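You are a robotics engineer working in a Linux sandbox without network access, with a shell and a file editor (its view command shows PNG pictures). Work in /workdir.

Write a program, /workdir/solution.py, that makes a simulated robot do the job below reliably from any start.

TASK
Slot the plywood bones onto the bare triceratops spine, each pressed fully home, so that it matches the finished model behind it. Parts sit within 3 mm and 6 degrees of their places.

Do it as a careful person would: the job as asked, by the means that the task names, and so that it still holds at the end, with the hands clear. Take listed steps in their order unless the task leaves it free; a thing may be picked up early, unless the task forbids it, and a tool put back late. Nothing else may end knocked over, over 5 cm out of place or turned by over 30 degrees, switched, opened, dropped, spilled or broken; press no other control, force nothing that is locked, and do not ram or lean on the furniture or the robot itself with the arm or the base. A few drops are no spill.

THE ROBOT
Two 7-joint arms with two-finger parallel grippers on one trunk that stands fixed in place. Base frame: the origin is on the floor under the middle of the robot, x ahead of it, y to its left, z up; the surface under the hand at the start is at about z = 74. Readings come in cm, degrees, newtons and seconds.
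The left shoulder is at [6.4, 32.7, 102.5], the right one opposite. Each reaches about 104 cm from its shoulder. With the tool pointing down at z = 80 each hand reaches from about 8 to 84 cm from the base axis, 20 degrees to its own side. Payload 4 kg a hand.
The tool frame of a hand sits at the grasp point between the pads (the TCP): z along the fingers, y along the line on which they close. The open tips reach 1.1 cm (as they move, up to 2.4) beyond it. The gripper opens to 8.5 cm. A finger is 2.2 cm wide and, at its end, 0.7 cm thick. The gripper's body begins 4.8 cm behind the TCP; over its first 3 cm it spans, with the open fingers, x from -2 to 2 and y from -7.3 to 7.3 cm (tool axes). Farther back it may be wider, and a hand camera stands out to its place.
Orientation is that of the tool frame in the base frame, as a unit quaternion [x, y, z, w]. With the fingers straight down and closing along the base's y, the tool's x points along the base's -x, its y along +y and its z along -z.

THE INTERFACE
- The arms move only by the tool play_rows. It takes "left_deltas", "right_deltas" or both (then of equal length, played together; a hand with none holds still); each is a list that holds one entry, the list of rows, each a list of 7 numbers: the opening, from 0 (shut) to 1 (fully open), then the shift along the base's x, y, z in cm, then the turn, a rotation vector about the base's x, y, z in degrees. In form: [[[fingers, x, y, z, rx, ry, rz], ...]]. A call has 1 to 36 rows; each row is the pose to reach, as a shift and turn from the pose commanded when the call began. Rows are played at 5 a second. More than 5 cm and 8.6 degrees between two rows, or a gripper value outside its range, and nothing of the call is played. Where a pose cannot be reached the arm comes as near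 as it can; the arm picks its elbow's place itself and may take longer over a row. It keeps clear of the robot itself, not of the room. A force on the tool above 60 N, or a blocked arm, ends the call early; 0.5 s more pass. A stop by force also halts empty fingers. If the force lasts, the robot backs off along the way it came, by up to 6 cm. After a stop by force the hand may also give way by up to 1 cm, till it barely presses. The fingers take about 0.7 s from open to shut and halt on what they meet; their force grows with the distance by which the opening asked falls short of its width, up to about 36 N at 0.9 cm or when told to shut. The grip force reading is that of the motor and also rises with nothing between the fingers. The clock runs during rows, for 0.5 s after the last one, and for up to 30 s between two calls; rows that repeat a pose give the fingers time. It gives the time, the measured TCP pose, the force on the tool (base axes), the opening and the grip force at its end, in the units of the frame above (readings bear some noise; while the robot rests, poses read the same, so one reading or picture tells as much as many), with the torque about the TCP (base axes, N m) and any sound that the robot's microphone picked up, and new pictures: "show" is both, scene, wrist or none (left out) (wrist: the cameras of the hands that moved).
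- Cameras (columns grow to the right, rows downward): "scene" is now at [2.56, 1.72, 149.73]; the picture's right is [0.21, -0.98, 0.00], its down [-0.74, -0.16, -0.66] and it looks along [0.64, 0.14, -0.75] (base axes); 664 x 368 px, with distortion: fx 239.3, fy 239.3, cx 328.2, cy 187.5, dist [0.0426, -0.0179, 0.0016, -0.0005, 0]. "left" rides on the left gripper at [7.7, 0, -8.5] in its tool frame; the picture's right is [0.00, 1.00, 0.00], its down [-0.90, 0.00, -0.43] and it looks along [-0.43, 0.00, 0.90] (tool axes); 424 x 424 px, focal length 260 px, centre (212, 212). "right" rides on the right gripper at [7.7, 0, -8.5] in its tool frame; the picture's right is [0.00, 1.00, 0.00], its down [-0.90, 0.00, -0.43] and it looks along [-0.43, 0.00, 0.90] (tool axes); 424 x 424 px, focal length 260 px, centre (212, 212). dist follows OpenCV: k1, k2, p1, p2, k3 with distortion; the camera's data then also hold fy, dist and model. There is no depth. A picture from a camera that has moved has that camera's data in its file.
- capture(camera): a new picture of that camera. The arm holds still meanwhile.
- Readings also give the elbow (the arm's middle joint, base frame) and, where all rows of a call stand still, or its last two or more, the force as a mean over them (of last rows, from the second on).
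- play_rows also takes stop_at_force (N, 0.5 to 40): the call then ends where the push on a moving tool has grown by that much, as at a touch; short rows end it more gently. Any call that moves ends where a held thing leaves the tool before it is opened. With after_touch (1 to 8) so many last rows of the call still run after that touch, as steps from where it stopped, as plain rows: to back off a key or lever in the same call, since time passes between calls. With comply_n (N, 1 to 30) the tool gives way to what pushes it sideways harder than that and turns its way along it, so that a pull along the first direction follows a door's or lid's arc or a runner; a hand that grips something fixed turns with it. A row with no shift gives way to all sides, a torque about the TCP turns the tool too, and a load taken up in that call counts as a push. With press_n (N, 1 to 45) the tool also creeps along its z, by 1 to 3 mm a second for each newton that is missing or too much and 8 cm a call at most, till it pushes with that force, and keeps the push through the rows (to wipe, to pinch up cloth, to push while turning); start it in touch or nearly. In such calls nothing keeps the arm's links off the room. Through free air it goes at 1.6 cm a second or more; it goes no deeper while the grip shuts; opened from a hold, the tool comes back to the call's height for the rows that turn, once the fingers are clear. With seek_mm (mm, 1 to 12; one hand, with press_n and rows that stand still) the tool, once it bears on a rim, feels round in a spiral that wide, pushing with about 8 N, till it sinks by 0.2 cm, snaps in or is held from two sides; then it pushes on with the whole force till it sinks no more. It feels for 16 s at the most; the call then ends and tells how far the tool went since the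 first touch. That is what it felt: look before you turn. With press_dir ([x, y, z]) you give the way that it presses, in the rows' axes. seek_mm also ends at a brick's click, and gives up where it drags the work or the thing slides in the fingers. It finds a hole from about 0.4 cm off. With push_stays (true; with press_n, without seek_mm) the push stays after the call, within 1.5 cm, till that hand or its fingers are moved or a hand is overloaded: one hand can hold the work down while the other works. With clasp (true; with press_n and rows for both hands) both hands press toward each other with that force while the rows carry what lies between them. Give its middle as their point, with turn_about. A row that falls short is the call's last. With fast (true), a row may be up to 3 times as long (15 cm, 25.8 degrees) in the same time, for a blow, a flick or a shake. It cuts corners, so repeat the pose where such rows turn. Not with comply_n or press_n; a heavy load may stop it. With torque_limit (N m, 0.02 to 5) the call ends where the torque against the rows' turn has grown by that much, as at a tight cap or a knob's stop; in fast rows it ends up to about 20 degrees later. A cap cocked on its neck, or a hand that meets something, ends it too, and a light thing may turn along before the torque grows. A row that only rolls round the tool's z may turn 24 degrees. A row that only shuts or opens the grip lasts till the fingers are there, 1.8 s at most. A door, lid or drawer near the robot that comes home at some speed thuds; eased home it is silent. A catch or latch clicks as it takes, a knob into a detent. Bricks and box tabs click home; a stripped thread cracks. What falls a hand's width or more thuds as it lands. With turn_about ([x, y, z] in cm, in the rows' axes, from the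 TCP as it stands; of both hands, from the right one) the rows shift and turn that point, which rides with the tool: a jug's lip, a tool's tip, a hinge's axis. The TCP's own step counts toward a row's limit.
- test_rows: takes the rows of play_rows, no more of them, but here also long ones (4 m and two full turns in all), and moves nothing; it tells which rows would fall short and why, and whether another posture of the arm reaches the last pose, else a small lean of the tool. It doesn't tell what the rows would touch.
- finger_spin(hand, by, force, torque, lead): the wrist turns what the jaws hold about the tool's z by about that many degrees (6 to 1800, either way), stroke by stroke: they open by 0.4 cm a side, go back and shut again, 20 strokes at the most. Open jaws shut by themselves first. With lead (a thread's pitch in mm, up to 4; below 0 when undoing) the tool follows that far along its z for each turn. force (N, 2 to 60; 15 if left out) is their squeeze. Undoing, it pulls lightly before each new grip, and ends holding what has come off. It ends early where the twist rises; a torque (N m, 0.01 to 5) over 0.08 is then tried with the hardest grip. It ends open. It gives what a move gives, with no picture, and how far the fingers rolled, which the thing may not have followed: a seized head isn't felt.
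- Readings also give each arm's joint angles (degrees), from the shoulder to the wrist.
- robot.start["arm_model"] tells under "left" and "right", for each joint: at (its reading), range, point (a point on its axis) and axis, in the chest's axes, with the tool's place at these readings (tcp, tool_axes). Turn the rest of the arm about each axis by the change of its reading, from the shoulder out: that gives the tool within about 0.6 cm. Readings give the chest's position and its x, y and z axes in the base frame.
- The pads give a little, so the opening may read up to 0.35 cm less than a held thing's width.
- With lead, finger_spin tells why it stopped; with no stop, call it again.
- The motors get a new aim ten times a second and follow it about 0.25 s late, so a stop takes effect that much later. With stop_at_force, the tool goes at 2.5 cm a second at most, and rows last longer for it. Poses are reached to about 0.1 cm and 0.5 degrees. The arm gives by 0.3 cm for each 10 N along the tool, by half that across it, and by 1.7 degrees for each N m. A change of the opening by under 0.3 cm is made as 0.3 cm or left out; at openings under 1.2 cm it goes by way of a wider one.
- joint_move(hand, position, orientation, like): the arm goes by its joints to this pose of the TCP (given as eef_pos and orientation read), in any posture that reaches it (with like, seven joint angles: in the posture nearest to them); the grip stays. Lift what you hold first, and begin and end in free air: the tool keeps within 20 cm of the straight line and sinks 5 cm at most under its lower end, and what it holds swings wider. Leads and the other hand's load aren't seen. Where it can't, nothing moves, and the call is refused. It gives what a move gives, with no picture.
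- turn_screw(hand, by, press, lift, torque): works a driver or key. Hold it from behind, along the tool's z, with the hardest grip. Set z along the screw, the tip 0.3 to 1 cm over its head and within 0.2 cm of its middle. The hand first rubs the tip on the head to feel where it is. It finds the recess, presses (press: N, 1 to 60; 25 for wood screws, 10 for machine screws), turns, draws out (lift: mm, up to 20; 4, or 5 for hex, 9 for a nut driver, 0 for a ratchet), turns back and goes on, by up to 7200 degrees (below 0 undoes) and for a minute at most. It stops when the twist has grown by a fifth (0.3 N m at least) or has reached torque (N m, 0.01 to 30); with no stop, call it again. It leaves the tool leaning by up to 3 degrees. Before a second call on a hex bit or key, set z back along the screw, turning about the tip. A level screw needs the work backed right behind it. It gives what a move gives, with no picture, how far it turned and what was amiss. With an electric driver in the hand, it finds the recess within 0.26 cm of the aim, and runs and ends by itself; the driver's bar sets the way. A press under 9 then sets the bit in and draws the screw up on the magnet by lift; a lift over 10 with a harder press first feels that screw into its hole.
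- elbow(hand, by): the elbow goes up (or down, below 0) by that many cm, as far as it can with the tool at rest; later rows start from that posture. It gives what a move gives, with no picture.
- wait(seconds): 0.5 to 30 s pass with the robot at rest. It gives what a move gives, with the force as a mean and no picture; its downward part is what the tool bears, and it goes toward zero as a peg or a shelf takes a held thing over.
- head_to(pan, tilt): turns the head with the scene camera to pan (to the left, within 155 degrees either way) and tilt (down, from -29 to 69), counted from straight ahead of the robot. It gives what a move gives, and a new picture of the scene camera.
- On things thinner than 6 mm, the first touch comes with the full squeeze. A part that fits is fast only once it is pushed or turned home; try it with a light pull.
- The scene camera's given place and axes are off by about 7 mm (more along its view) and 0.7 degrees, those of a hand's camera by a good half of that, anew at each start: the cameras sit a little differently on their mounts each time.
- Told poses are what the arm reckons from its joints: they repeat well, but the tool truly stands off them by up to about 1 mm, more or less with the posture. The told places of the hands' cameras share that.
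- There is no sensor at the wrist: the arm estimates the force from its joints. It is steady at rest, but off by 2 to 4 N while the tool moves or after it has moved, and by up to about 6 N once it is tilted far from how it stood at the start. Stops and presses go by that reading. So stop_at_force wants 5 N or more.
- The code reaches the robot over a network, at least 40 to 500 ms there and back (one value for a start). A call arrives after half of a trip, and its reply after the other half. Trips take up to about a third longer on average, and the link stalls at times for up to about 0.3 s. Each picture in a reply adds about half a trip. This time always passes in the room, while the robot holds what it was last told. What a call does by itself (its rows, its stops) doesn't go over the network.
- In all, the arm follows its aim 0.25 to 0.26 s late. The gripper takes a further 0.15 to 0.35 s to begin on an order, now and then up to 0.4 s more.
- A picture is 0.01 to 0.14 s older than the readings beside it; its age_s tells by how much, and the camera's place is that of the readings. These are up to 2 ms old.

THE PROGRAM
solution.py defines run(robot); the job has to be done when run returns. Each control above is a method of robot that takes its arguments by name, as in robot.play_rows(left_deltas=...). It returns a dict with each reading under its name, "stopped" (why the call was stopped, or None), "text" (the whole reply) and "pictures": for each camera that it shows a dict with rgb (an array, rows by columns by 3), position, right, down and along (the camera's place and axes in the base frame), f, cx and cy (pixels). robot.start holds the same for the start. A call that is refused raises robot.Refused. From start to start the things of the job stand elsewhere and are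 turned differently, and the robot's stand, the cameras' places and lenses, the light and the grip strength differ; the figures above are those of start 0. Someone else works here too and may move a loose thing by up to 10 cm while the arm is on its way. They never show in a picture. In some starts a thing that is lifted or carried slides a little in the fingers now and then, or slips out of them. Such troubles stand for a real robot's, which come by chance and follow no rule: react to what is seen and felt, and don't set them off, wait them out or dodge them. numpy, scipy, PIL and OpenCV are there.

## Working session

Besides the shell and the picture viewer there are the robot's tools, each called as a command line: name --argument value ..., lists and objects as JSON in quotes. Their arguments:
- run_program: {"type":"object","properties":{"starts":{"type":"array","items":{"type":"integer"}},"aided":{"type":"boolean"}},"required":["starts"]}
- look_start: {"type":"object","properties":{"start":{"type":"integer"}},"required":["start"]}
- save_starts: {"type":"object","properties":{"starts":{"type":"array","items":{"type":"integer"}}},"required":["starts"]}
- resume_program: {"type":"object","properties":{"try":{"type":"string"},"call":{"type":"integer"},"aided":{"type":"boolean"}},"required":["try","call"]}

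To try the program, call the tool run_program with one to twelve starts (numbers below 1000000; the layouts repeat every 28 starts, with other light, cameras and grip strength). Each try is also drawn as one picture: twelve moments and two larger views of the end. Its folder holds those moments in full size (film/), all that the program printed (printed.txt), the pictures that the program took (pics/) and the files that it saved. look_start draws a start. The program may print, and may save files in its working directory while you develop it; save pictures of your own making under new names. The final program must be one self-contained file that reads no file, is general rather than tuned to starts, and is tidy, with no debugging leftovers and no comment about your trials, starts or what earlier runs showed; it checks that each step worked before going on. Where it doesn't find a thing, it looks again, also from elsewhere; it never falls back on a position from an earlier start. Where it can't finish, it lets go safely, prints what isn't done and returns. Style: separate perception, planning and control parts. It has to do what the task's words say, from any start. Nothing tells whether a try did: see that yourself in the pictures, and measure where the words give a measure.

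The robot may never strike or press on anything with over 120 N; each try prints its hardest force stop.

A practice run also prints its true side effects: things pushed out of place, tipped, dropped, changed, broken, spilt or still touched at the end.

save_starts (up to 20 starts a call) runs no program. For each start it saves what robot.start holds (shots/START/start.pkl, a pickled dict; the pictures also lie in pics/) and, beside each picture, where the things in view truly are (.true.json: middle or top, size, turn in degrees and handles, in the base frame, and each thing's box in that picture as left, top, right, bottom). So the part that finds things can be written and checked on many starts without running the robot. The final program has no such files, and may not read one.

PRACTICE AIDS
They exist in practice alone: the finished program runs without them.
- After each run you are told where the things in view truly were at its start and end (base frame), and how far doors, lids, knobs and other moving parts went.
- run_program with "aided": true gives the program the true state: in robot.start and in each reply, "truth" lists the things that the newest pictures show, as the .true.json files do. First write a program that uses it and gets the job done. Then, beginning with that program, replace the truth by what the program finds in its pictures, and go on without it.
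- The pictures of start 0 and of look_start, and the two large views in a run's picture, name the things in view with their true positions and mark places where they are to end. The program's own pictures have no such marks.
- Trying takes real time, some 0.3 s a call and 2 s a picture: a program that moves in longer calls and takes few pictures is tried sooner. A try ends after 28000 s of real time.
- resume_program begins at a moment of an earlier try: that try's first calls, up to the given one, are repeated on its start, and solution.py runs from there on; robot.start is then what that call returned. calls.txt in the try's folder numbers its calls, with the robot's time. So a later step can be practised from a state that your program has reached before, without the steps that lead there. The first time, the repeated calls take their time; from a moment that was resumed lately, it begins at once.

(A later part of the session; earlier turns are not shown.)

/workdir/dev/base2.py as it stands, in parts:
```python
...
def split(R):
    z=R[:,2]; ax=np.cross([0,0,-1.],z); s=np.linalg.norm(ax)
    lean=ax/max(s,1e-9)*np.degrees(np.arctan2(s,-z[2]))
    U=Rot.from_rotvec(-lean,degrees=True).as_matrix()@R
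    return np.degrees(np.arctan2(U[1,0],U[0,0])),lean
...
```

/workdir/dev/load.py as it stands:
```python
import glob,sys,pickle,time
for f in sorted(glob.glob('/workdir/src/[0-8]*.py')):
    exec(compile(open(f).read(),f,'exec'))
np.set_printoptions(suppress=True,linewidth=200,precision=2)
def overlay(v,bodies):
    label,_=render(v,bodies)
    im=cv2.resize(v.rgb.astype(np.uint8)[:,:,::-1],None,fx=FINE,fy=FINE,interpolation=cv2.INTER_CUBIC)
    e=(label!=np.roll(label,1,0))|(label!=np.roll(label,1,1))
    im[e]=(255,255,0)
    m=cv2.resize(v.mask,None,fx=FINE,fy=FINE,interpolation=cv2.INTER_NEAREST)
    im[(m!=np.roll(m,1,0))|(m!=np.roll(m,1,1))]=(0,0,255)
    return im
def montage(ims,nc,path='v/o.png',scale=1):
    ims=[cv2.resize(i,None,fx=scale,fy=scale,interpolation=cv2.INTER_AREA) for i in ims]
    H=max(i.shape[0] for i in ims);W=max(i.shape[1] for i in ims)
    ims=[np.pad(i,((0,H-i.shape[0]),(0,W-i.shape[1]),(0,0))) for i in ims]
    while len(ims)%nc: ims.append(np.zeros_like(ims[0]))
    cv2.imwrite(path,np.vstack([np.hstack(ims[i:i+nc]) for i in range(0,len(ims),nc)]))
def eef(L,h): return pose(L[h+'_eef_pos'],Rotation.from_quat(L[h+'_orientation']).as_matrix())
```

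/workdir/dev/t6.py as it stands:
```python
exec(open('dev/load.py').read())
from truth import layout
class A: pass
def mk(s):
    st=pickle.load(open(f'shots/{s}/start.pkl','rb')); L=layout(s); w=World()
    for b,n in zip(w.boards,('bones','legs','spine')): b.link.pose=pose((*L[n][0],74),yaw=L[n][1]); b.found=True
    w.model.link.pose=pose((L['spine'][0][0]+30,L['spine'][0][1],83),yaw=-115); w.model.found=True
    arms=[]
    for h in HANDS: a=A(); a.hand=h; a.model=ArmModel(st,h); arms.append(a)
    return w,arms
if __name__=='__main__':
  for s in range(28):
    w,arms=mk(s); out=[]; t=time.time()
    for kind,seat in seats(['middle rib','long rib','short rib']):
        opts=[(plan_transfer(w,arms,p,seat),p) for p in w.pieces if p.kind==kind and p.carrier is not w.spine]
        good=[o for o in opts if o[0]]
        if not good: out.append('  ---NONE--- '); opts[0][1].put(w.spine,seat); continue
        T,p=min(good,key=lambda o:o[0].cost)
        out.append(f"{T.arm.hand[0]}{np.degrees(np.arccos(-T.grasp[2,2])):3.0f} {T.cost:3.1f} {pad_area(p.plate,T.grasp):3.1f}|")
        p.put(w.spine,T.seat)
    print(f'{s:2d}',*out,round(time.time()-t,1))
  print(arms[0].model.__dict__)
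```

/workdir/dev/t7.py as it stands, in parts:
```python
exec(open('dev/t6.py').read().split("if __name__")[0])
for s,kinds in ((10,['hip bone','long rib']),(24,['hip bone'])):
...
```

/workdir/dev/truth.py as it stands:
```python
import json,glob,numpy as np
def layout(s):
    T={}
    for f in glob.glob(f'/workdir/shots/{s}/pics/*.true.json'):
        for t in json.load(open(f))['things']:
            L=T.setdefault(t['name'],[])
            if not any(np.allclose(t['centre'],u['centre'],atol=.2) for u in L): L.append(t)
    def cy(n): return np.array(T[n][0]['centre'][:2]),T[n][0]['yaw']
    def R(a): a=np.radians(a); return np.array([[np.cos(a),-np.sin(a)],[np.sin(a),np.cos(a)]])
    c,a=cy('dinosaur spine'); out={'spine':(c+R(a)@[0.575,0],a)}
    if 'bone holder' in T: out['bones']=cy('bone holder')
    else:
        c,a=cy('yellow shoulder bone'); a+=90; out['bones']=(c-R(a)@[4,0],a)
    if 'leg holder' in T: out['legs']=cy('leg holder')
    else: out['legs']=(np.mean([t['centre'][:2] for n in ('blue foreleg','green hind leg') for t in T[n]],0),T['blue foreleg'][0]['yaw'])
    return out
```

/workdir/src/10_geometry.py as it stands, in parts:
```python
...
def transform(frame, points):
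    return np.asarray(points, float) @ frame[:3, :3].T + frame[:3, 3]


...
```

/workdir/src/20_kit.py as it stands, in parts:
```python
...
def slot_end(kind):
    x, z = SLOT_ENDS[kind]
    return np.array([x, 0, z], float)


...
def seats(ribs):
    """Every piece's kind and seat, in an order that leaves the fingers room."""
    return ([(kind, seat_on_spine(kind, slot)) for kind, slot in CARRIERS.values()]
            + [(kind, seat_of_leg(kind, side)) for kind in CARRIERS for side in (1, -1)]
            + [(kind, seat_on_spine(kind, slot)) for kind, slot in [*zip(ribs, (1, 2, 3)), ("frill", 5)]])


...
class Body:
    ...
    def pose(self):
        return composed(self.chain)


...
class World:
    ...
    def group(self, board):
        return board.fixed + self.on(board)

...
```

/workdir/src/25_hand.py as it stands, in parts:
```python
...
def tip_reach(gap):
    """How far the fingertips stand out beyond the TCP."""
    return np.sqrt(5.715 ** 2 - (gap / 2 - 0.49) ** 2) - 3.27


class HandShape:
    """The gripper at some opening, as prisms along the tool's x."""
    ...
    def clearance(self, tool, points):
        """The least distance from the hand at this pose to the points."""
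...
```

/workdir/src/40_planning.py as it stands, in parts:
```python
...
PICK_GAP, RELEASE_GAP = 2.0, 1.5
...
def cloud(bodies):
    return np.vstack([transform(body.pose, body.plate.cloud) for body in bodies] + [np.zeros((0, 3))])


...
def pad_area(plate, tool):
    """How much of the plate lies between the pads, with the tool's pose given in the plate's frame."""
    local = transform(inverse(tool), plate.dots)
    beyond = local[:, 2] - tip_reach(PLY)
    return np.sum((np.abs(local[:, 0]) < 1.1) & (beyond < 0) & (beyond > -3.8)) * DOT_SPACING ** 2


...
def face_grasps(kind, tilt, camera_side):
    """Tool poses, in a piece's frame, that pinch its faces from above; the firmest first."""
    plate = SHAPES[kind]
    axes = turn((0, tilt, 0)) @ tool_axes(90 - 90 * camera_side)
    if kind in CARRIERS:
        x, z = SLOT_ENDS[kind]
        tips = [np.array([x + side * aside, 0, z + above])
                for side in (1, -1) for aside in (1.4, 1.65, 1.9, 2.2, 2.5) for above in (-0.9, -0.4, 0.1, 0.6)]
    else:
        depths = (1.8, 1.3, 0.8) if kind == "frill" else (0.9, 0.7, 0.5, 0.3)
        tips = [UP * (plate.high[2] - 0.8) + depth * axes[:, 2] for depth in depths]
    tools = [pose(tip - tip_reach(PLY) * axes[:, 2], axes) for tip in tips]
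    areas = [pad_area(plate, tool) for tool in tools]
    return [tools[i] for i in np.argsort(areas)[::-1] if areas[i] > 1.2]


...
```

```bash
cd /workdir/src
python3 - <<'EOF'
s=open('40_planning.py').read()
s=s.replace('''                for side in (1, -1) for aside in (1.4, 1.65, 1.9, 2.2, 2.5) for above in (-0.9, -0.4, 0.1, 0.6)]''','''                for side in (1, -1) for aside in np.arange(1.35, 3.7, 0.3) for above in np.arange(-1.6, 1.0, 0.35)]''')
open('40_planning.py','w').write(s)
EOF
cd /workdir; python3 dev/t6.py; cat > dev/t8.py <<'EOF'
exec(open('dev/t6.py').read().split("if __name__")[0])
w,arms=mk(0); S=seats(['middle rib','long rib','short rib'])
for kind,seat in S[:2]: [p for p in w.pieces if p.kind==kind][0].put(w.spine,seat)
around=cloud(w.group(w.spine)); sh=HandShape(RELEASE_GAP)
for kind,seat in (S[2],S[4]):
  for tilt in range(-40,41,10):
    for side in (1,-1):
        best=[(pad_area(SHAPES[kind],g),transform(g,(0,0,tip_reach(.6)))-slot_end(kind)) for g in face_grasps(kind,tilt,side) if sh.clearance(w.spine.link.pose@seat@g,around)>.22]
        print(kind,tilt,side,best[:2])
EOF
python3 dev/t8.py | sed 's/np.float64//g'
```

```text
 0 l 10 0.7 2.5| l  0 0.0 2.4|   ---NONE---    ---NONE---  r  5 0.1 4.7| r  5 0.3 4.7| l  5 0.3 2.4| l  0 0.1 2.5| l  0 0.0 2.0| l  0 0.0 4.8| 7.4
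 1 l  0 0.0 2.4| l  0 0.1 2.4| r  0 0.0 7.1| r  0 0.1 7.1| r  0 0.0 4.1| r  0 0.0 4.1| l  0 0.0 2.3| l  0 0.0 2.5| l  0 0.0 2.0| r  0 0.1 4.8| 0.8
 2 l 10 0.4 2.5| l  0 0.0 2.4| r  0 0.0 7.1| r  5 0.1 5.7| r  0 0.0 4.1| r  0 0.0 4.1| l  5 0.1 2.4| l  0 0.0 2.5| l  0 0.0 2.0| l  0 0.0 4.8| 0.8
 3 l  0 0.0 2.4| l 15 0.9 2.1| r  0 0.0 7.1| r  0 0.0 7.1| r  0 0.0 4.1| r  0 0.0 4.1| l  0 0.0 2.3| l  0 0.1 2.5| l  5 0.4 2.1| r 10 0.4 5.0| 0.8
 4 r  0 0.0 2.4| r  0 0.2 2.4| r  0 0.0 7.1| r  0 0.0 7.1| r  5 0.1 2.7| r  0 0.1 4.1| l 10 0.4 2.4| l 10 0.7 2.5| r 10 0.7 2.1| r 15 1.7 5.0| 0.9
 5 l  0 0.0 2.4| l  0 0.0 2.4| r  0 0.0 7.1| l  0 0.4 7.1| r  0 0.0 4.1| l  0 0.0 4.1| l  0 0.0 2.3| l  0 0.0 2.5| l  0 0.0 2.0| l  0 0.0 4.8| 0.8
 6 l  0 0.0 2.4| l  0 0.0 2.4| r 10 0.7 4.2| r  5 0.3 5.7| r  0 0.1 4.1| r  0 0.2 4.1| l  0 0.0 2.3| l  0 0.0 2.5| l  0 0.0 2.0| l  0 0.0 4.8| 1.0
 7 l  0 0.0 2.4| l  5 0.1 2.1| r  0 0.0 7.1| r  0 0.0 7.1| r  5 0.1 2.7| r  5 0.3 2.7| l  0 0.0 2.3| l  0 0.1 2.5| l  5 0.1 2.1| l  5 0.4 4.9| 0.8
 8 l  0 0.0 2.4| l  0 0.0 2.4| r  0 0.0 7.1| r  0 0.0 7.1| r  0 0.0 4.1| r  0 0.0 4.1| l  0 0.0 2.3| l  0 0.0 2.5| l  0 0.0 2.0| l  0 0.0 4.8| 0.9
 9 l  5 0.2 2.5| l 15 0.7 2.1| l 30 3.0 5.3|   ---NONE---  r 15 1.5 3.7| r  0 0.2 4.1| l 10 0.4 2.4| l 10 0.4 2.5| l 10 0.5 2.1| l 15 0.9 5.0| 0.6
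10   ---NONE---  l 10 0.4 2.1| r 20 2.0 1.6| r 15 1.7 1.8| r  0 0.3 4.1| r  0 0.5 4.1| l 15 0.8 2.4|   ---NONE---  l 10 0.5 2.1| l 10 0.4 5.0| 1.1
11 l  0 0.0 2.4| l  0 0.0 2.4| l 10 0.5 6.8| r 15 1.1 2.6| l  5 0.1 2.7| r  0 0.0 4.1| l  0 0.0 2.3| l  0 0.0 2.5| l  0 0.0 2.0| l  0 0.0 4.8| 0.9
12 l  0 0.0 2.4| l  0 0.0 2.4| r  0 0.0 7.1| r  0 0.0 7.1| r  0 0.0 4.1| r  0 0.0 4.1| l  0 0.0 2.3| l  0 0.0 2.5| l  0 0.0 2.0| l  0 0.0 4.8| 0.8
13 l  0 0.0 2.4| l  5 0.1 2.1| l 15 0.9 6.4| r  5 0.2 5.7| r  0 0.0 4.1| r  0 0.0 4.1| l  0 0.0 2.3| l  0 0.1 2.5| l  5 0.1 2.1| l  5 0.3 5.0| 0.9
14 l  5 0.3 2.5| r 30 2.8 1.9| l 40 4.9 4.6| r  0 0.3 7.1|   ---NONE---  r  0 0.1 4.1| l 10 0.6 2.4| l 15 1.1 2.5| l 20 1.8 2.2| r 25 2.0 5.1| 4.4
15 l  0 0.0 2.4| l 15 0.9 2.1| r  0 0.0 7.1| r  0 0.0 7.1| r  0 0.0 4.1| r  0 0.0 4.1| l  0 0.0 2.3| l  5 0.2 2.4| l 10 0.4 2.1| r 10 0.4 5.0| 0.7
16 r 15 1.1 2.5| l  0 0.0 2.4| r  0 0.1 7.1| r  0 0.1 7.1| r  0 0.1 4.1| r  0 0.2 4.1| r 25 2.1 2.1| l 10 1.4 2.5| l  5 0.3 2.1| l  0 0.0 4.8| 0.8
17 l  0 0.0 2.4| l  0 0.0 2.4| r  0 0.1 7.1| r  0 0.1 7.1| r  0 0.1 4.1| r  0 0.3 4.1| l  0 0.0 2.3| l  0 0.0 2.5| l  0 0.0 2.0| l  0 0.1 4.8| 0.8
18 l 10 0.6 2.5| l  5 0.1 2.1| r  0 0.0 7.1| r  0 0.0 7.1| r  0 0.0 4.1| r  0 0.0 4.1| l 10 0.4 2.4| l 10 0.4 2.5| l  5 0.2 2.1| r  0 0.0 4.8| 0.8
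19 l 10 0.5 2.5| l 10 0.4 2.1| r 20 1.3 1.6| r 15 0.8 2.6| r  0 0.0 4.1| r  0 0.0 4.1| l 10 0.4 2.4| l 10 0.4 2.5| l 10 0.4 2.1| l  5 0.4 4.9| 1.2
20 l  0 0.0 2.4| l  5 0.2 2.1| r 20 1.3 1.6| r 10 0.4 4.2| r  0 0.0 4.1| r  0 0.0 4.1| l  0 0.1 2.3| l  5 0.1 2.4| l  5 0.1 2.1| l 10 0.4 5.0| 1.1
21 l 15 1.1 2.5| l  0 0.0 2.4| r  0 0.0 7.1| r  0 0.0 7.1| r  0 0.1 4.1| r  0 0.2 4.1| l 10 0.4 2.4| l  5 0.7 2.4| l  0 0.0 2.0| l  0 0.0 4.8| 0.7
22 l  0 0.0 2.4| l  0 0.0 2.4| r 10 0.4 4.2| r  5 0.2 5.7| r  0 0.0 4.1| r  0 0.0 4.1| l  0 0.0 2.3| l  0 0.0 2.5| l  0 0.0 2.0| l  0 0.0 4.8| 1.1
23 l 10 0.7 2.5| l  5 0.2 2.1| r  0 0.1 7.1| r  0 1.0 7.1| r 10 0.7 1.6|   ---NONE---  l 10 0.4 2.4| l 10 0.7 2.5| l  5 0.3 2.1| l  5 0.1 4.9| 1.3
24   ---NONE---  l  0 0.0 2.4| r  0 0.0 7.1| r  5 0.2 5.7| r  0 0.0 4.1| r  0 0.0 4.1| l  0 1.0 2.3| l  0 0.1 2.5| l  0 0.0 2.0| l  0 0.0 4.8| 0.8
25 l  0 0.0 2.4| l  0 0.0 2.4| r  0 0.0 7.1| r  0 0.0 7.1| r  0 0.0 4.1| r  0 0.0 4.1| l  0 0.0 2.3| l  0 0.0 2.5| l  0 0.0 2.0| l  0 0.0 4.8| 0.9
26 l 15 0.9 2.5| l  0 0.1 2.4| r 20 1.9 1.6|   ---NONE---  r  0 0.1 4.1| r  0 0.2 4.1| l 10 0.6 2.4| l 10 0.4 2.5| l  5 0.2 2.1| l  0 0.0 4.8| 1.8
27 l  0 0.1 2.4| l 10 0.4 2.1| r  0 0.0 7.1| r  0 0.0 7.1|   ---NONE---    ---NONE---  l  5 0.1 2.4| l  5 0.2 2.4| l  5 0.3 2.1| l 15 0.8 5.0| 7.3
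{'upper': np.float64(42.080976699691746), 'fore': np.float64(31.439966603035696), 'hand': np.float64(30.950032310160836), 'shoulder': array([  6.  ,  33.  , 102.49]), 'reach': np.float64(72.92094330272745)}
hind leg -40 1 [((4.59), array([-1.65,  0.  , -1.6 ])), ((4.365), array([-1.65,  0.  , -1.25]))]
hind leg -40 -1 [((4.59), array([-1.65,  0.  , -1.6 ])), ((4.365), array([-1.65,  0.  , -1.25]))]
hind leg -30 1 [((5.265), array([-1.65,  0.  , -1.6 ])), ((4.882499999999999), array([-1.65,  0.  , -1.25]))]
hind leg -30 -1 [((5.265), array([-1.65,  0.  , -1.6 ])), ((4.882499999999999), array([-1.65,  0.  , -1.25]))]
hind leg -20 1 [((6.007499999999999), array([-1.65,  0.  , -1.6 ])), ((5.49), array([-1.65,  0.  , -1.25]))]
hind leg -20 -1 [((6.007499999999999), array([-1.65,  0.  , -1.6 ])), ((5.49), array([-1.65,  0.  , -1.25]))]
hind leg -10 1 [((6.8175), array([-1.65,  0.  , -1.6 ])), ((6.165), array([-1.65,  0.  , -1.25]))]
hind leg -10 -1 [((6.8175), array([-1.65,  0.  , -1.6 ])), ((6.165), array([-1.65,  0.  , -1.25]))]
hind leg 0 1 [((7.0649999999999995), array([-1.95,  0.  , -1.6 ])), ((6.39), array([-1.95,  0.  , -1.25]))]
hind leg 0 -1 [((7.0649999999999995), array([-1.95,  0.  , -1.6 ])), ((6.39), array([-1.95,  0.  , -1.25]))]
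hind leg 10 1 [((4.1625), array([-3.15,  0.  , -1.6 ])), ((3.5549999999999997), array([-3.15,  0.  , -1.25]))]
hind leg 10 -1 [((4.1625), array([-3.15,  0.  , -1.6 ])), ((3.5549999999999997), array([-3.15,  0.  , -1.25]))]
hind leg 20 1 [((1.6199999999999999), array([-2.55,  0.  ,  0.85])), ((1.26), array([-2.85,  0.  ,  0.85]))]
hind leg 20 -1 [((1.6199999999999999), array([-2.55,  0.  ,  0.85])), ((1.26), array([-2.85,  0.  ,  0.85]))]
hind leg 30 1 []
hind leg 30 -1 []
hind leg 40 1 []
hind leg 40 -1 []
foreleg -40 1 []
foreleg -40 -1 []
foreleg -30 1 []
foreleg -30 -1 []
foreleg -20 1 []
foreleg -20 -1 []
foreleg -10 1 [((1.5525), array([1.95, 0.  , 0.5 ])), ((1.305), array([ 3.15,  0.  , -1.6 ]))]
foreleg -10 -1 [((1.5525), array([1.95, 0.  , 0.5 ])), ((1.305), array([ 3.15,  0.  , -1.6 ]))]
foreleg 0 1 [((4.0725), array([ 1.95,  0.  , -1.6 ])), ((3.6225), array([ 1.95,  0.  , -1.25]))]
foreleg 0 -1 [((4.0725), array([ 1.95,  0.  , -1.6 ])), ((3.6225), array([ 1.95,  0.  , -1.25]))]
foreleg 10 1 [((4.2299999999999995), array([ 1.65,  0.  , -1.6 ])), ((3.7575), array([ 1.65,  0.  , -1.25]))]
foreleg 10 -1 [((4.2299999999999995), array([ 1.65,  0.  , -1.6 ])), ((3.7575), array([ 1.65,  0.  , -1.25]))]
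foreleg 20 1 [((3.3074999999999997), array([ 1.65,  0.  , -1.6 ])), ((3.0375), array([ 1.65,  0.  , -1.25]))]
foreleg 20 -1 [((3.3074999999999997), array([ 1.65,  0.  , -1.6 ])), ((3.0375), array([ 1.65,  0.  , -1.25]))]
foreleg 30 1 [((2.475), array([ 1.65,  0.  , -1.25])), ((2.25), array([ 1.65,  0.  , -0.9 ]))]
foreleg 30 -1 [((2.475), array([ 1.65,  0.  , -1.25])), ((2.25), array([ 1.65,  0.  , -0.9 ]))]
foreleg 40 1 [((1.71), array([ 1.65,  0.  , -0.55])), ((1.5074999999999998), array([ 1.65,  0.  , -0.2 ]))]
foreleg 40 -1 [((1.71), array([ 1.65,  0.  , -0.55])), ((1.5074999999999998), array([ 1.65,  0.  , -0.2 ]))]
```

```bash
cd /workdir && ls -la . src dev runs 2>/dev/null | head -120 && wc -l src/*.py && cat src/00_head.py src/10_geometry.py src/20_kit.py
```

```text
.:
total 44
drwxr-xr-x  9 agent agent 4096 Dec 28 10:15 .
drwxr-xr-x 22 root  root  4096 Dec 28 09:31 ..
drwxr-xr-x  2 agent agent 4096 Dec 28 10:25 dev
drwxr-xr-x  2 agent agent 4096 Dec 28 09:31 pics
drwxr-xr-x  7 agent agent 4096 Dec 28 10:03 runs
drwxr-xr-x 30 agent agent 4096 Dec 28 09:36 shots
-rw-r--r--  1 agent agent 5608 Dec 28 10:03 solution.py
drwxr-xr-x  2 agent agent 4096 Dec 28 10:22 src
drwxr-xr-x  3 agent agent 4096 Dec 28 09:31 start0
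drwxr-xr-x  2 agent agent 4096 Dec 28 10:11 v

dev:
total 294452
drwxr-xr-x 2 agent agent      4096 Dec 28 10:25 .
drwxr-xr-x 9 agent agent      4096 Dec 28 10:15 ..
-rw-r--r-- 1 agent agent      1785 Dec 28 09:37 base.py
-rw-r--r-- 1 agent agent      3359 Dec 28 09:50 base2.py
-rw-r--r-- 1 agent agent       817 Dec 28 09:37 ex1.py
-rw-r--r-- 1 agent agent      1849 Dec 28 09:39 ex2.py
-rw-r--r-- 1 agent agent      2069 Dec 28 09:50 ex3.py
-rw-r--r-- 1 agent agent      2249 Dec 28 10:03 ex4.py
-rw-r--r-- 1 agent agent  67424827 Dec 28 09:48 g1.pkl
-rw-r--r-- 1 agent agent      1129 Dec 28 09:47 g1.py
-rw-r--r-- 1 agent agent       911 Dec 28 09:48 g2.py
-rw-r--r-- 1 agent agent       267 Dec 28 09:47 g3.py
-rw-r--r-- 1 agent agent       812 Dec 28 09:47 g4.py
-rw-r--r-- 1 agent agent       766 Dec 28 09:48 g5.py
-rw-r--r-- 1 agent agent       611 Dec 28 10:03 g6.py
-rw-r--r-- 1 agent agent       790 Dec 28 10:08 g7.py
-rw-r--r-- 1 agent agent      1061 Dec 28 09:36 lay.py
-rw-r--r-- 1 agent agent      1089 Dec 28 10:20 load.py
-rw-r--r-- 1 agent agent       472 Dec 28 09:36 mont.py
-rw-r--r-- 1 agent agent      1052 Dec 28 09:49 reach.py
-rw-r--r-- 1 agent agent       520 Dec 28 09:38 show.py
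-rw-r--r-- 1 agent agent 116983802 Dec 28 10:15 t1.pkl
-rw-r--r-- 1 agent agent      2352 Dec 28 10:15 t1.py
-rw-r--r-- 1 agent agent       774 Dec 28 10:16 t2.py
-rw-r--r-- 1 agent agent 116971131 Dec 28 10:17 t3.pkl
-rw-r--r-- 1 agent agent      2453 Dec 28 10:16 t3.py
-rw-r--r-- 1 agent agent      3692 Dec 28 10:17 t4.py
-rw-r--r-- 1 agent agent      1607 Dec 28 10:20 t5.py
-rw-r--r-- 1 agent agent      1158 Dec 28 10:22 t6.py
-rw-r--r-- 1 agent agent       572 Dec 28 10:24 t7.py
-rw-r--r-- 1 agent agent       562 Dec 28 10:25 t8.py
-rw-r--r-- 1 agent agent       880 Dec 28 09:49 truth.py
-rw-r--r-- 1 agent agent      9186 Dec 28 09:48 vis0.py

runs:
total 28
drwxr-xr-x 7 agent agent 4096 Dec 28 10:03 .
drwxr-xr-x 9 agent agent 4096 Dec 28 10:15 ..
drwxr-xr-x 3 agent agent 4096 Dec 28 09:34 002_start1
drwxr-xr-x 4 agent agent 4096 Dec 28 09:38 004_start9
drwxr-xr-x 4 agent agent 4096 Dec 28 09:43 005_start9
drwxr-xr-x 4 agent agent 4096 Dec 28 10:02 006_start12
drwxr-xr-x 4 agent agent 4096 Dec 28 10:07 007_start12

src:
total 68
drwxr-xr-x 2 agent agent  4096 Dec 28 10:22 .
drwxr-xr-x 9 agent agent  4096 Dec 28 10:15 ..
-rw-r--r-- 1 agent agent   493 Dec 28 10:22 00_head.py
-rw-r--r-- 1 agent agent  4637 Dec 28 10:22 10_geometry.py
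-rw-r--r-- 1 agent agent  8701 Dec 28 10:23 20_kit.py
-rw-r--r-- 1 agent agent  2859 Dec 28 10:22 25_hand.py
-rw-r--r-- 1 agent agent 17638 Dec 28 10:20 30_perception.py
-rw-r--r-- 1 agent agent 10312 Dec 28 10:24 40_planning.py
   19 src/00_head.py
  130 src/10_geometry.py
  174 src/20_kit.py
   53 src/25_hand.py
  318 src/30_perception.py
  220 src/40_planning.py
  914 total
"""Slots the plywood bones of a triceratops kit onto its spine, as the finished model shows them.

Lengths are in cm, angles in degrees and forces in newtons. Poses are 4 x 4 matrices.
"""
import functools
import itertools

import cv2
import numpy as np
from scipy.spatial import cKDTree
from scipy.spatial.transform import Rotation

HANDS = ("left", "right")
OTHER = {"left": "right", "right": "left"}
UP = np.array([0.0, 0.0, 1.0])


class Trouble(Exception):
    """A step did not work."""
# ======================================================================================
# Geometry
# ======================================================================================

def pose(position=(0, 0, 0), axes=None, yaw=0.0):
    result = np.eye(4)
    result[:3, :3] = turn(UP * yaw) if axes is None else axes
    result[:3, 3] = position
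    return result


def turn(vector):
    return cv2.Rodrigues(np.radians(np.asarray(vector, float)))[0]


def turn_vector(axes):
    return Rotation.from_matrix(axes).as_rotvec(degrees=True)


def inverse(frame):
    return pose(-frame[:3, :3].T @ frame[:3, 3], frame[:3, :3].T)


def transform(frame, points):
    return np.asarray(points, float) @ frame[:3, :3].T + frame[:3, 3]


def shifted(frame, shift):
    return pose(frame[:3, 3] + shift, frame[:3, :3])


def turned_about(frame, vector, pivot):
    axes = turn(vector)
    return pose(pivot - axes @ pivot, axes) @ frame


def deviation(a, b):
    """Shift and rotation vector that lead from pose a to pose b, in the axes of a."""
    step = inverse(a) @ b
    return np.r_[step[:3, 3], turn_vector(step[:3, :3])]


def separation(a, b):
    """Distance and angle between two poses."""
    step = deviation(a, b)
    return np.linalg.norm(step[:3]), np.linalg.norm(step[3:])


def unit(vector):
    return vector / max(np.linalg.norm(vector), 1e-9)


def wrapped(angle):
    return (angle + 180) % 360 - 180


def bearing(vector):
    return np.degrees(np.arctan2(vector[1], vector[0]))


class Link:
    """One pose in a chain of poses; a fit may adjust it."""

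    def __init__(self, value=None):
        self.pose = np.eye(4) if value is None else np.array(value, float)


def composed(chain):
    result = np.eye(4)
    for link in chain:
        result = result @ link.pose
    return result


DOT_SPACING = 0.15


class Plate:
    """An outline in the x-z plane with a thickness along y."""

    def __init__(self, outline, thickness, colour, rim="rim"):
        corners = np.array(outline, float)
        following = np.roll(corners, -1, 0)
        if np.sum(corners[:, 0] * following[:, 1] - corners[:, 1] * following[:, 0]) < 0:
            corners = corners[::-1]
        self.outline, self.thickness, self.colour, self.rim = corners, thickness, colour, rim
        sides = np.roll(corners, -1, 0) - corners
        lengths = np.linalg.norm(sides, axis=1)
        count = len(corners)
        first, second = np.arange(count), (np.arange(count) + 1) % count
        self.points = np.vstack([np.insert(corners, 1, y, 1) for y in (-thickness / 2, thickness / 2)])
        self.quads = np.c_[first, second, second + count, first + count]
        self.normals = np.vstack([np.c_[sides[:, 1], 0 * lengths, -sides[:, 0]] / lengths[:, None],
                                  [0, -1, 0], [0, 1, 0]])
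        self.anchors = np.r_[first, 0, count]
        self.low, self.high = self.points.min(0), self.points.max(0)
        self.middle = (self.low + self.high) / 2
        spacing = 0.25 if thickness < 1 else 0.7
        self.border = np.vstack([np.linspace(a, a + side, int(length / spacing) + 1, endpoint=False)
                                 for a, side, length in zip(corners, sides, lengths)])
        levels = np.linspace(-thickness / 2, thickness / 2, int(thickness / spacing) + 2)
        face = self.inner_points(2 * spacing)
        self.cloud = np.vstack([np.insert(self.border, 1, y, 1) for y in levels]
                               + [np.insert(face, 1, y, 1) for y in levels[[0, -1]]])

    def dots(self):
        """A fine grid over the plate's middle plane."""
        return np.insert(np.array([p for p in self.grid(DOT_SPACING) if self.depth(p) > 0]), 1, 0, 1)

    def depth(self, point):
        """How far a point (x, z) lies inside the outline."""
        return cv2.pointPolygonTest(self.outline.astype(np.float32), (float(point[0]), float(point[1])), True)

    def grid(self, spacing, margin=0.0):
        xs, zs = (np.arange(self.low[i] - margin + spacing / 2, self.high[i] + margin, spacing) for i in (0, 2))
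        return np.array(list(itertools.product(xs, zs))).reshape(-1, 2)

    def inner_points(self, spacing):
        return np.array([p for p in self.grid(spacing) if self.depth(p) > 0.1]).reshape(-1, 2)


def block(length, width, height, colour):
    return Plate([(-length / 2, 0), (length / 2, 0), (length / 2, height), (-length / 2, height)],
                 width, colour, colour)


def mirrored(half):
    """A whole outline from the half that runs from the middle line back to it."""
    return half + [(-x, z) for x, z in half[-2:0:-1]]
# ======================================================================================
# The kit: shapes of its pieces, how they stand in their holders and how they join
# ======================================================================================

TABLE_HEIGHT = 74.0
PLINTH_HEIGHT = 9.0
PLY = 0.6
HOLDER_FLOOR = 0.7
HOLDER_DEPTH = 1.1
JOINT_OVERLAP = 2.3


def bone(slot_top, flank, colour):
    """A symmetric bone: the slot at its middle, one flank, and the tab on top."""
    slot = [(0, slot_top + 0.05), (0.33, slot_top + 0.05), (0.33, slot_top - 0.77), (0.48, slot_top - 1.03)]
    tab = [(0.78, slot_top + 1.72), (0.69, slot_top + 3.12), (0, slot_top + 3.31)]
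    return Plate(mirrored(slot + flank + tab), PLY, colour)


GIRDLE = [(1.24, 0.93), (2.21, 0.02), (4.5, 0.02), (4.5, 2.0), (3.95, 2.0), (3.83, 1.7), (3.83, 0.99),
          (3.18, 0.99), (3.18, 1.72), (3.05, 2.0), (2.6, 2.0)]
SHAPES = {
    "hip bone": bone(2.0, GIRDLE + [(1.89, 3.43)], "brown"),
    "shoulder bone": bone(2.0, GIRDLE + [(1.26, 3.45)], "yellow"),
    "short rib": bone(2.2, [(0.85, 1.29), (1.16, 1.53), (1.41, 1.36), (1.45, 0.89), (1.32, 0.44), (1.1, 0.18),
                            (1.21, 0), (1.67, 0), (2.02, 0.5), (2.26, 1.26), (2.23, 2.2), (2.01, 2.91),
                            (1.51, 3.46)], "pale"),
    "middle rib": bone(3.6, [(0.88, 2.72), (1.46, 2.93), (1.72, 2.72), (1.86, 1.97), (1.8, 0.99), (1.52, 0.16),
                             (1.62, 0), (2.08, 0), (2.35, 0.7), (2.62, 1.65), (2.66, 2.7), (2.6, 3.5),
                             (2.36, 4.22), (1.93, 4.67)], "pale"),
    "long rib": bone(5.2, [(0.99, 4.36), (1.62, 4.53), (1.94, 4.31), (2.12, 3.5), (2.15, 1.99), (2.02, 0.87),
                           (1.81, 0.18), (1.92, 0), (2.38, 0), (2.64, 0.9), (2.89, 2.18), (2.97, 3.77),
                           (2.89, 4.93), (2.61, 5.76), (2.19, 6.22)], "pale"),
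    "frill": Plate(mirrored([(0, 1.15), (0.33, 1.15), (0.33, 0.27), (0.46, 0), (1.38, 0), (2.58, 1.28), (2.49, 2.18),
                             (2.98, 2.9), (2.5, 3.61), (2.59, 4.5), (1.82, 4.87), (1.51, 5.66), (0.67, 5.61),
                             (0, 6.08)]), PLY, "orange"),
    "foreleg": Plate([(-2.25, 6.09), (-1.43, 5.96), (-1.27, 6.23), (-1.27, 7.2), (-0.61, 7.2), (-0.61, 6.22),
                      (-0.5, 6.0), (-0.29, 5.97), (-0.43, 3.31), (-0.06, 1.32), (-0.34, 0), (2.27, 0), (2.16, 0.51),
                      (1.1, 1.01), (1.04, 3.38), (1.44, 5.76), (1.25, 7.24), (1.03, 8.18), (0.5, 8.87),
                      (-0.36, 9.15), (-1.22, 9.04), (-1.91, 8.53), (-2.29, 7.71)], PLY, "blue"),
    "hind leg": Plate([(2.35, 6.41), (2.45, 7.88), (2.17, 8.83), (1.44, 9.48), (0.32, 9.82), (-0.88, 9.6),
                       (-1.65, 9.05), (-2.08, 8.13), (-2.34, 6.26), (-1.95, 3.53), (-2.35, 1.04), (-2.49, -0.05),
                       (0.39, -0.05), (0.36, 0.35), (-0.91, 0.86), (-0.3, 3.62), (0.33, 6.36), (0.44, 6.36),
                       (0.55, 6.62), (0.55, 7.67), (1.22, 7.67), (1.22, 6.6), (1.35, 6.32)], PLY, "green"),
}
RIBS = ("short rib", "middle rib", "long rib")

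# Where (x, z) each piece meets the floor of the slot that takes it, and those floors.
SLOT_ENDS = {"hip bone": (0, 2.0), "shoulder bone": (0, 2.0), "short rib": (0, 2.2), "middle rib": (0, 3.6),
             "long rib": (0, 5.2), "frill": (0, 1.1), "foreleg": (-0.94, 7.17), "hind leg": (0.89, 7.64)}
SPINE_SLOTS = [(-7.0, 11.48), (-4.2, 11.57), (-1.4, 11.56), (1.4, 11.27), (4.2, 10.98), (7.6, 10.19)]
LEG_SLOT = (3.5, 1.05)
CARRIERS = {"hind leg": ("hip bone", 0), "foreleg": ("shoulder bone", 4)}


def spine_outline():
    back = np.array([(-16.3, 7.96), (-12.6, 10.32), (-10.53, 11.59), (-9.09, 12.3), (-7.5, 12.58), (-5.51, 12.72),
                     (-2.75, 12.79), (0, 12.66), (2.76, 12.33), (5.93, 11.75), (8.1, 11.34)])
    corners = [tuple(p) for p in back if min(abs(p[0] - x) for x, _ in SPINE_SLOTS) > 0.55]
    for (x, floor), side in itertools.product(SPINE_SLOTS, (-1, 1)):
        top = np.interp(x + side * 0.48, *back.T)
        corners += [(x + side * 0.48, top), (x + side * 0.321, top - 0.27), (x + side * 0.32, floor - 0.02)]
    head = [(9.63, 11.48), (10.31, 11.88), (13.05, 13.56), (13.17, 13.47), (11.02, 10.96), (12.63, 9.97),
            (13.85, 11.1), (13.74, 9.35), (14.94, 8.15), (14.83, 6.94), (13.89, 7.65), (12.35, 7.65), (13.91, 6.98),
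            (13.42, 6.45), (10.19, 6.95), (9.05, 8.3), (8.23, 8.83)]
    belly = [(5.36, 9.47), (2.67, 9.92), (-0.08, 10.26), (-2.57, 10.39), (-5.59, 10.29), (-8.07, 10.08),
             (-10.16, 9.64), (-12.58, 8.71), (-16.27, 7.52)]
    return sorted(corners) + head + belly


POST = block(0.44, 0.44, 7.4, "brown")
STAND = [(block(30, 14, 2.6, "wood"), (-0.5, 0, 0)), (Plate(spine_outline(), PLY, "pale"), (0, 0, 0)),
         (POST, (-5.6, 0, 2.6)), (POST, (2.8, 0, 2.6))]
BOARDS = {"bone holder": [(block(19, 11.6, 1.8, "wood"), (0, 0, 0))],
          "leg holder": [(block(16, 7.8, 1.8, "wood"), (0, 0, 0))],
          "spine": STAND, "finished model": STAND}
STOCK = {"bone holder": [("hip bone", 4.0, 4.4), ("shoulder bone", 4.0, 0), ("frill", 4.5, -4.4),
                         ("long rib", -5.5, 4.4), ("middle rib", -4.8, 0), ("short rib", -4.8, -4.4)],
         "leg holder": [("hind leg", 4, 2.5), ("hind leg", -4, 2.5), ("foreleg", 4, -2.5), ("foreleg", -4, -2.5)]}


def slot_end(kind):
    x, z = SLOT_ENDS[kind]
    return np.array([x, 0, z], float)


def seat_on_spine(kind, slot):
    """The pose, in the spine's frame, of a bone that is home in that slot."""
    x, floor = SPINE_SLOTS[slot]
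    return pose((x, 0, floor), yaw=90) @ pose(-slot_end(kind))


def seat_of_leg(kind, side):
    """The pose, in the spine's frame, of a leg that is home on that side."""
    carrier = seat_on_spine(*CARRIERS[kind])
    return pose(transform(carrier, (side * LEG_SLOT[0], 0, LEG_SLOT[1])) - slot_end(kind))


def seats(ribs):
    """Every piece's kind and seat, in an order that leaves the fingers room."""
    return ([(kind, seat_on_spine(kind, slot)) for kind, slot in CARRIERS.values()]
            + [(kind, seat_of_leg(kind, side)) for kind in CARRIERS for side in (1, -1)]
            + [(kind, seat_on_spine(kind, slot)) for kind, slot in [*zip(ribs, (1, 2, 3)), ("frill", 5)]])


def equivalents(kind, frame):
    """The poses in which a piece looks the same as at this one."""
    return [frame] if kind in CARRIERS else [frame, frame @ pose(yaw=180)]


class Body:
    """A plate that hangs on a chain of links."""

    def __init__(self, plate, chain):
        self.plate, self.chain = plate, chain

    @property
    def pose(self):
        return composed(self.chain)


class Piece(Body):
    """A bone or leg. Its last link is its pose in whatever carries it."""

    def __init__(self, kind, carrier, frame):
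        super().__init__(SHAPES[kind], [])
        self.kind, self.link, self.carrier = kind, Link(), None
        self.put(carrier, frame)

    def put(self, carrier, frame):
        self.carrier, self.link.pose = carrier, np.array(frame)
        self.chain = [carrier.link, self.link]

    def pass_to(self, carrier):
        self.put(carrier, inverse(carrier.link.pose) @ self.pose)


class Board:
    """A holder, a stand or the table, with what is fixed to it."""

    def __init__(self, name, height=TABLE_HEIGHT):
        self.name, self.height, self.link, self.found = name, height, Link(), False
        self.fixed = [Body(plate, [self.link, Link(pose(at))]) for plate, at in BOARDS.get(name, [])]

    def level(self):
        now = self.link.pose
        self.link.pose = pose((now[0, 3], now[1, 3], self.height), yaw=bearing(now[:, 0]))


class World:
    """What the robot believes to be where."""

    def __init__(self):
        self.table = Board("table")
        self.holders = [Board(name) for name in STOCK]
        self.spine = Board("spine")
        self.model = Board("finished model", TABLE_HEIGHT + PLINTH_HEIGHT)
        self.boards = [*self.holders, self.spine, self.model]
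        self.pieces = [Piece(kind, holder, pose((x, y, HOLDER_FLOOR)))
                       for holder in self.holders for kind, x, y in STOCK[holder.name]]
        self.dress_model(RIBS)

    def dress_model(self, ribs):
        self.model.fixed[len(STAND):] = [Piece(kind, self.model, seat) for kind, seat in seats(ribs)]

    def on(self, carrier):
        return [piece for piece in self.pieces if piece.carrier is carrier]

    def group(self, board):
        return board.fixed + self.on(board)

    def bodies(self):
        fixed = [body for board in self.boards if board.found for body in board.fixed]
        return fixed + [piece for piece in self.pieces if piece.carrier.found]
```

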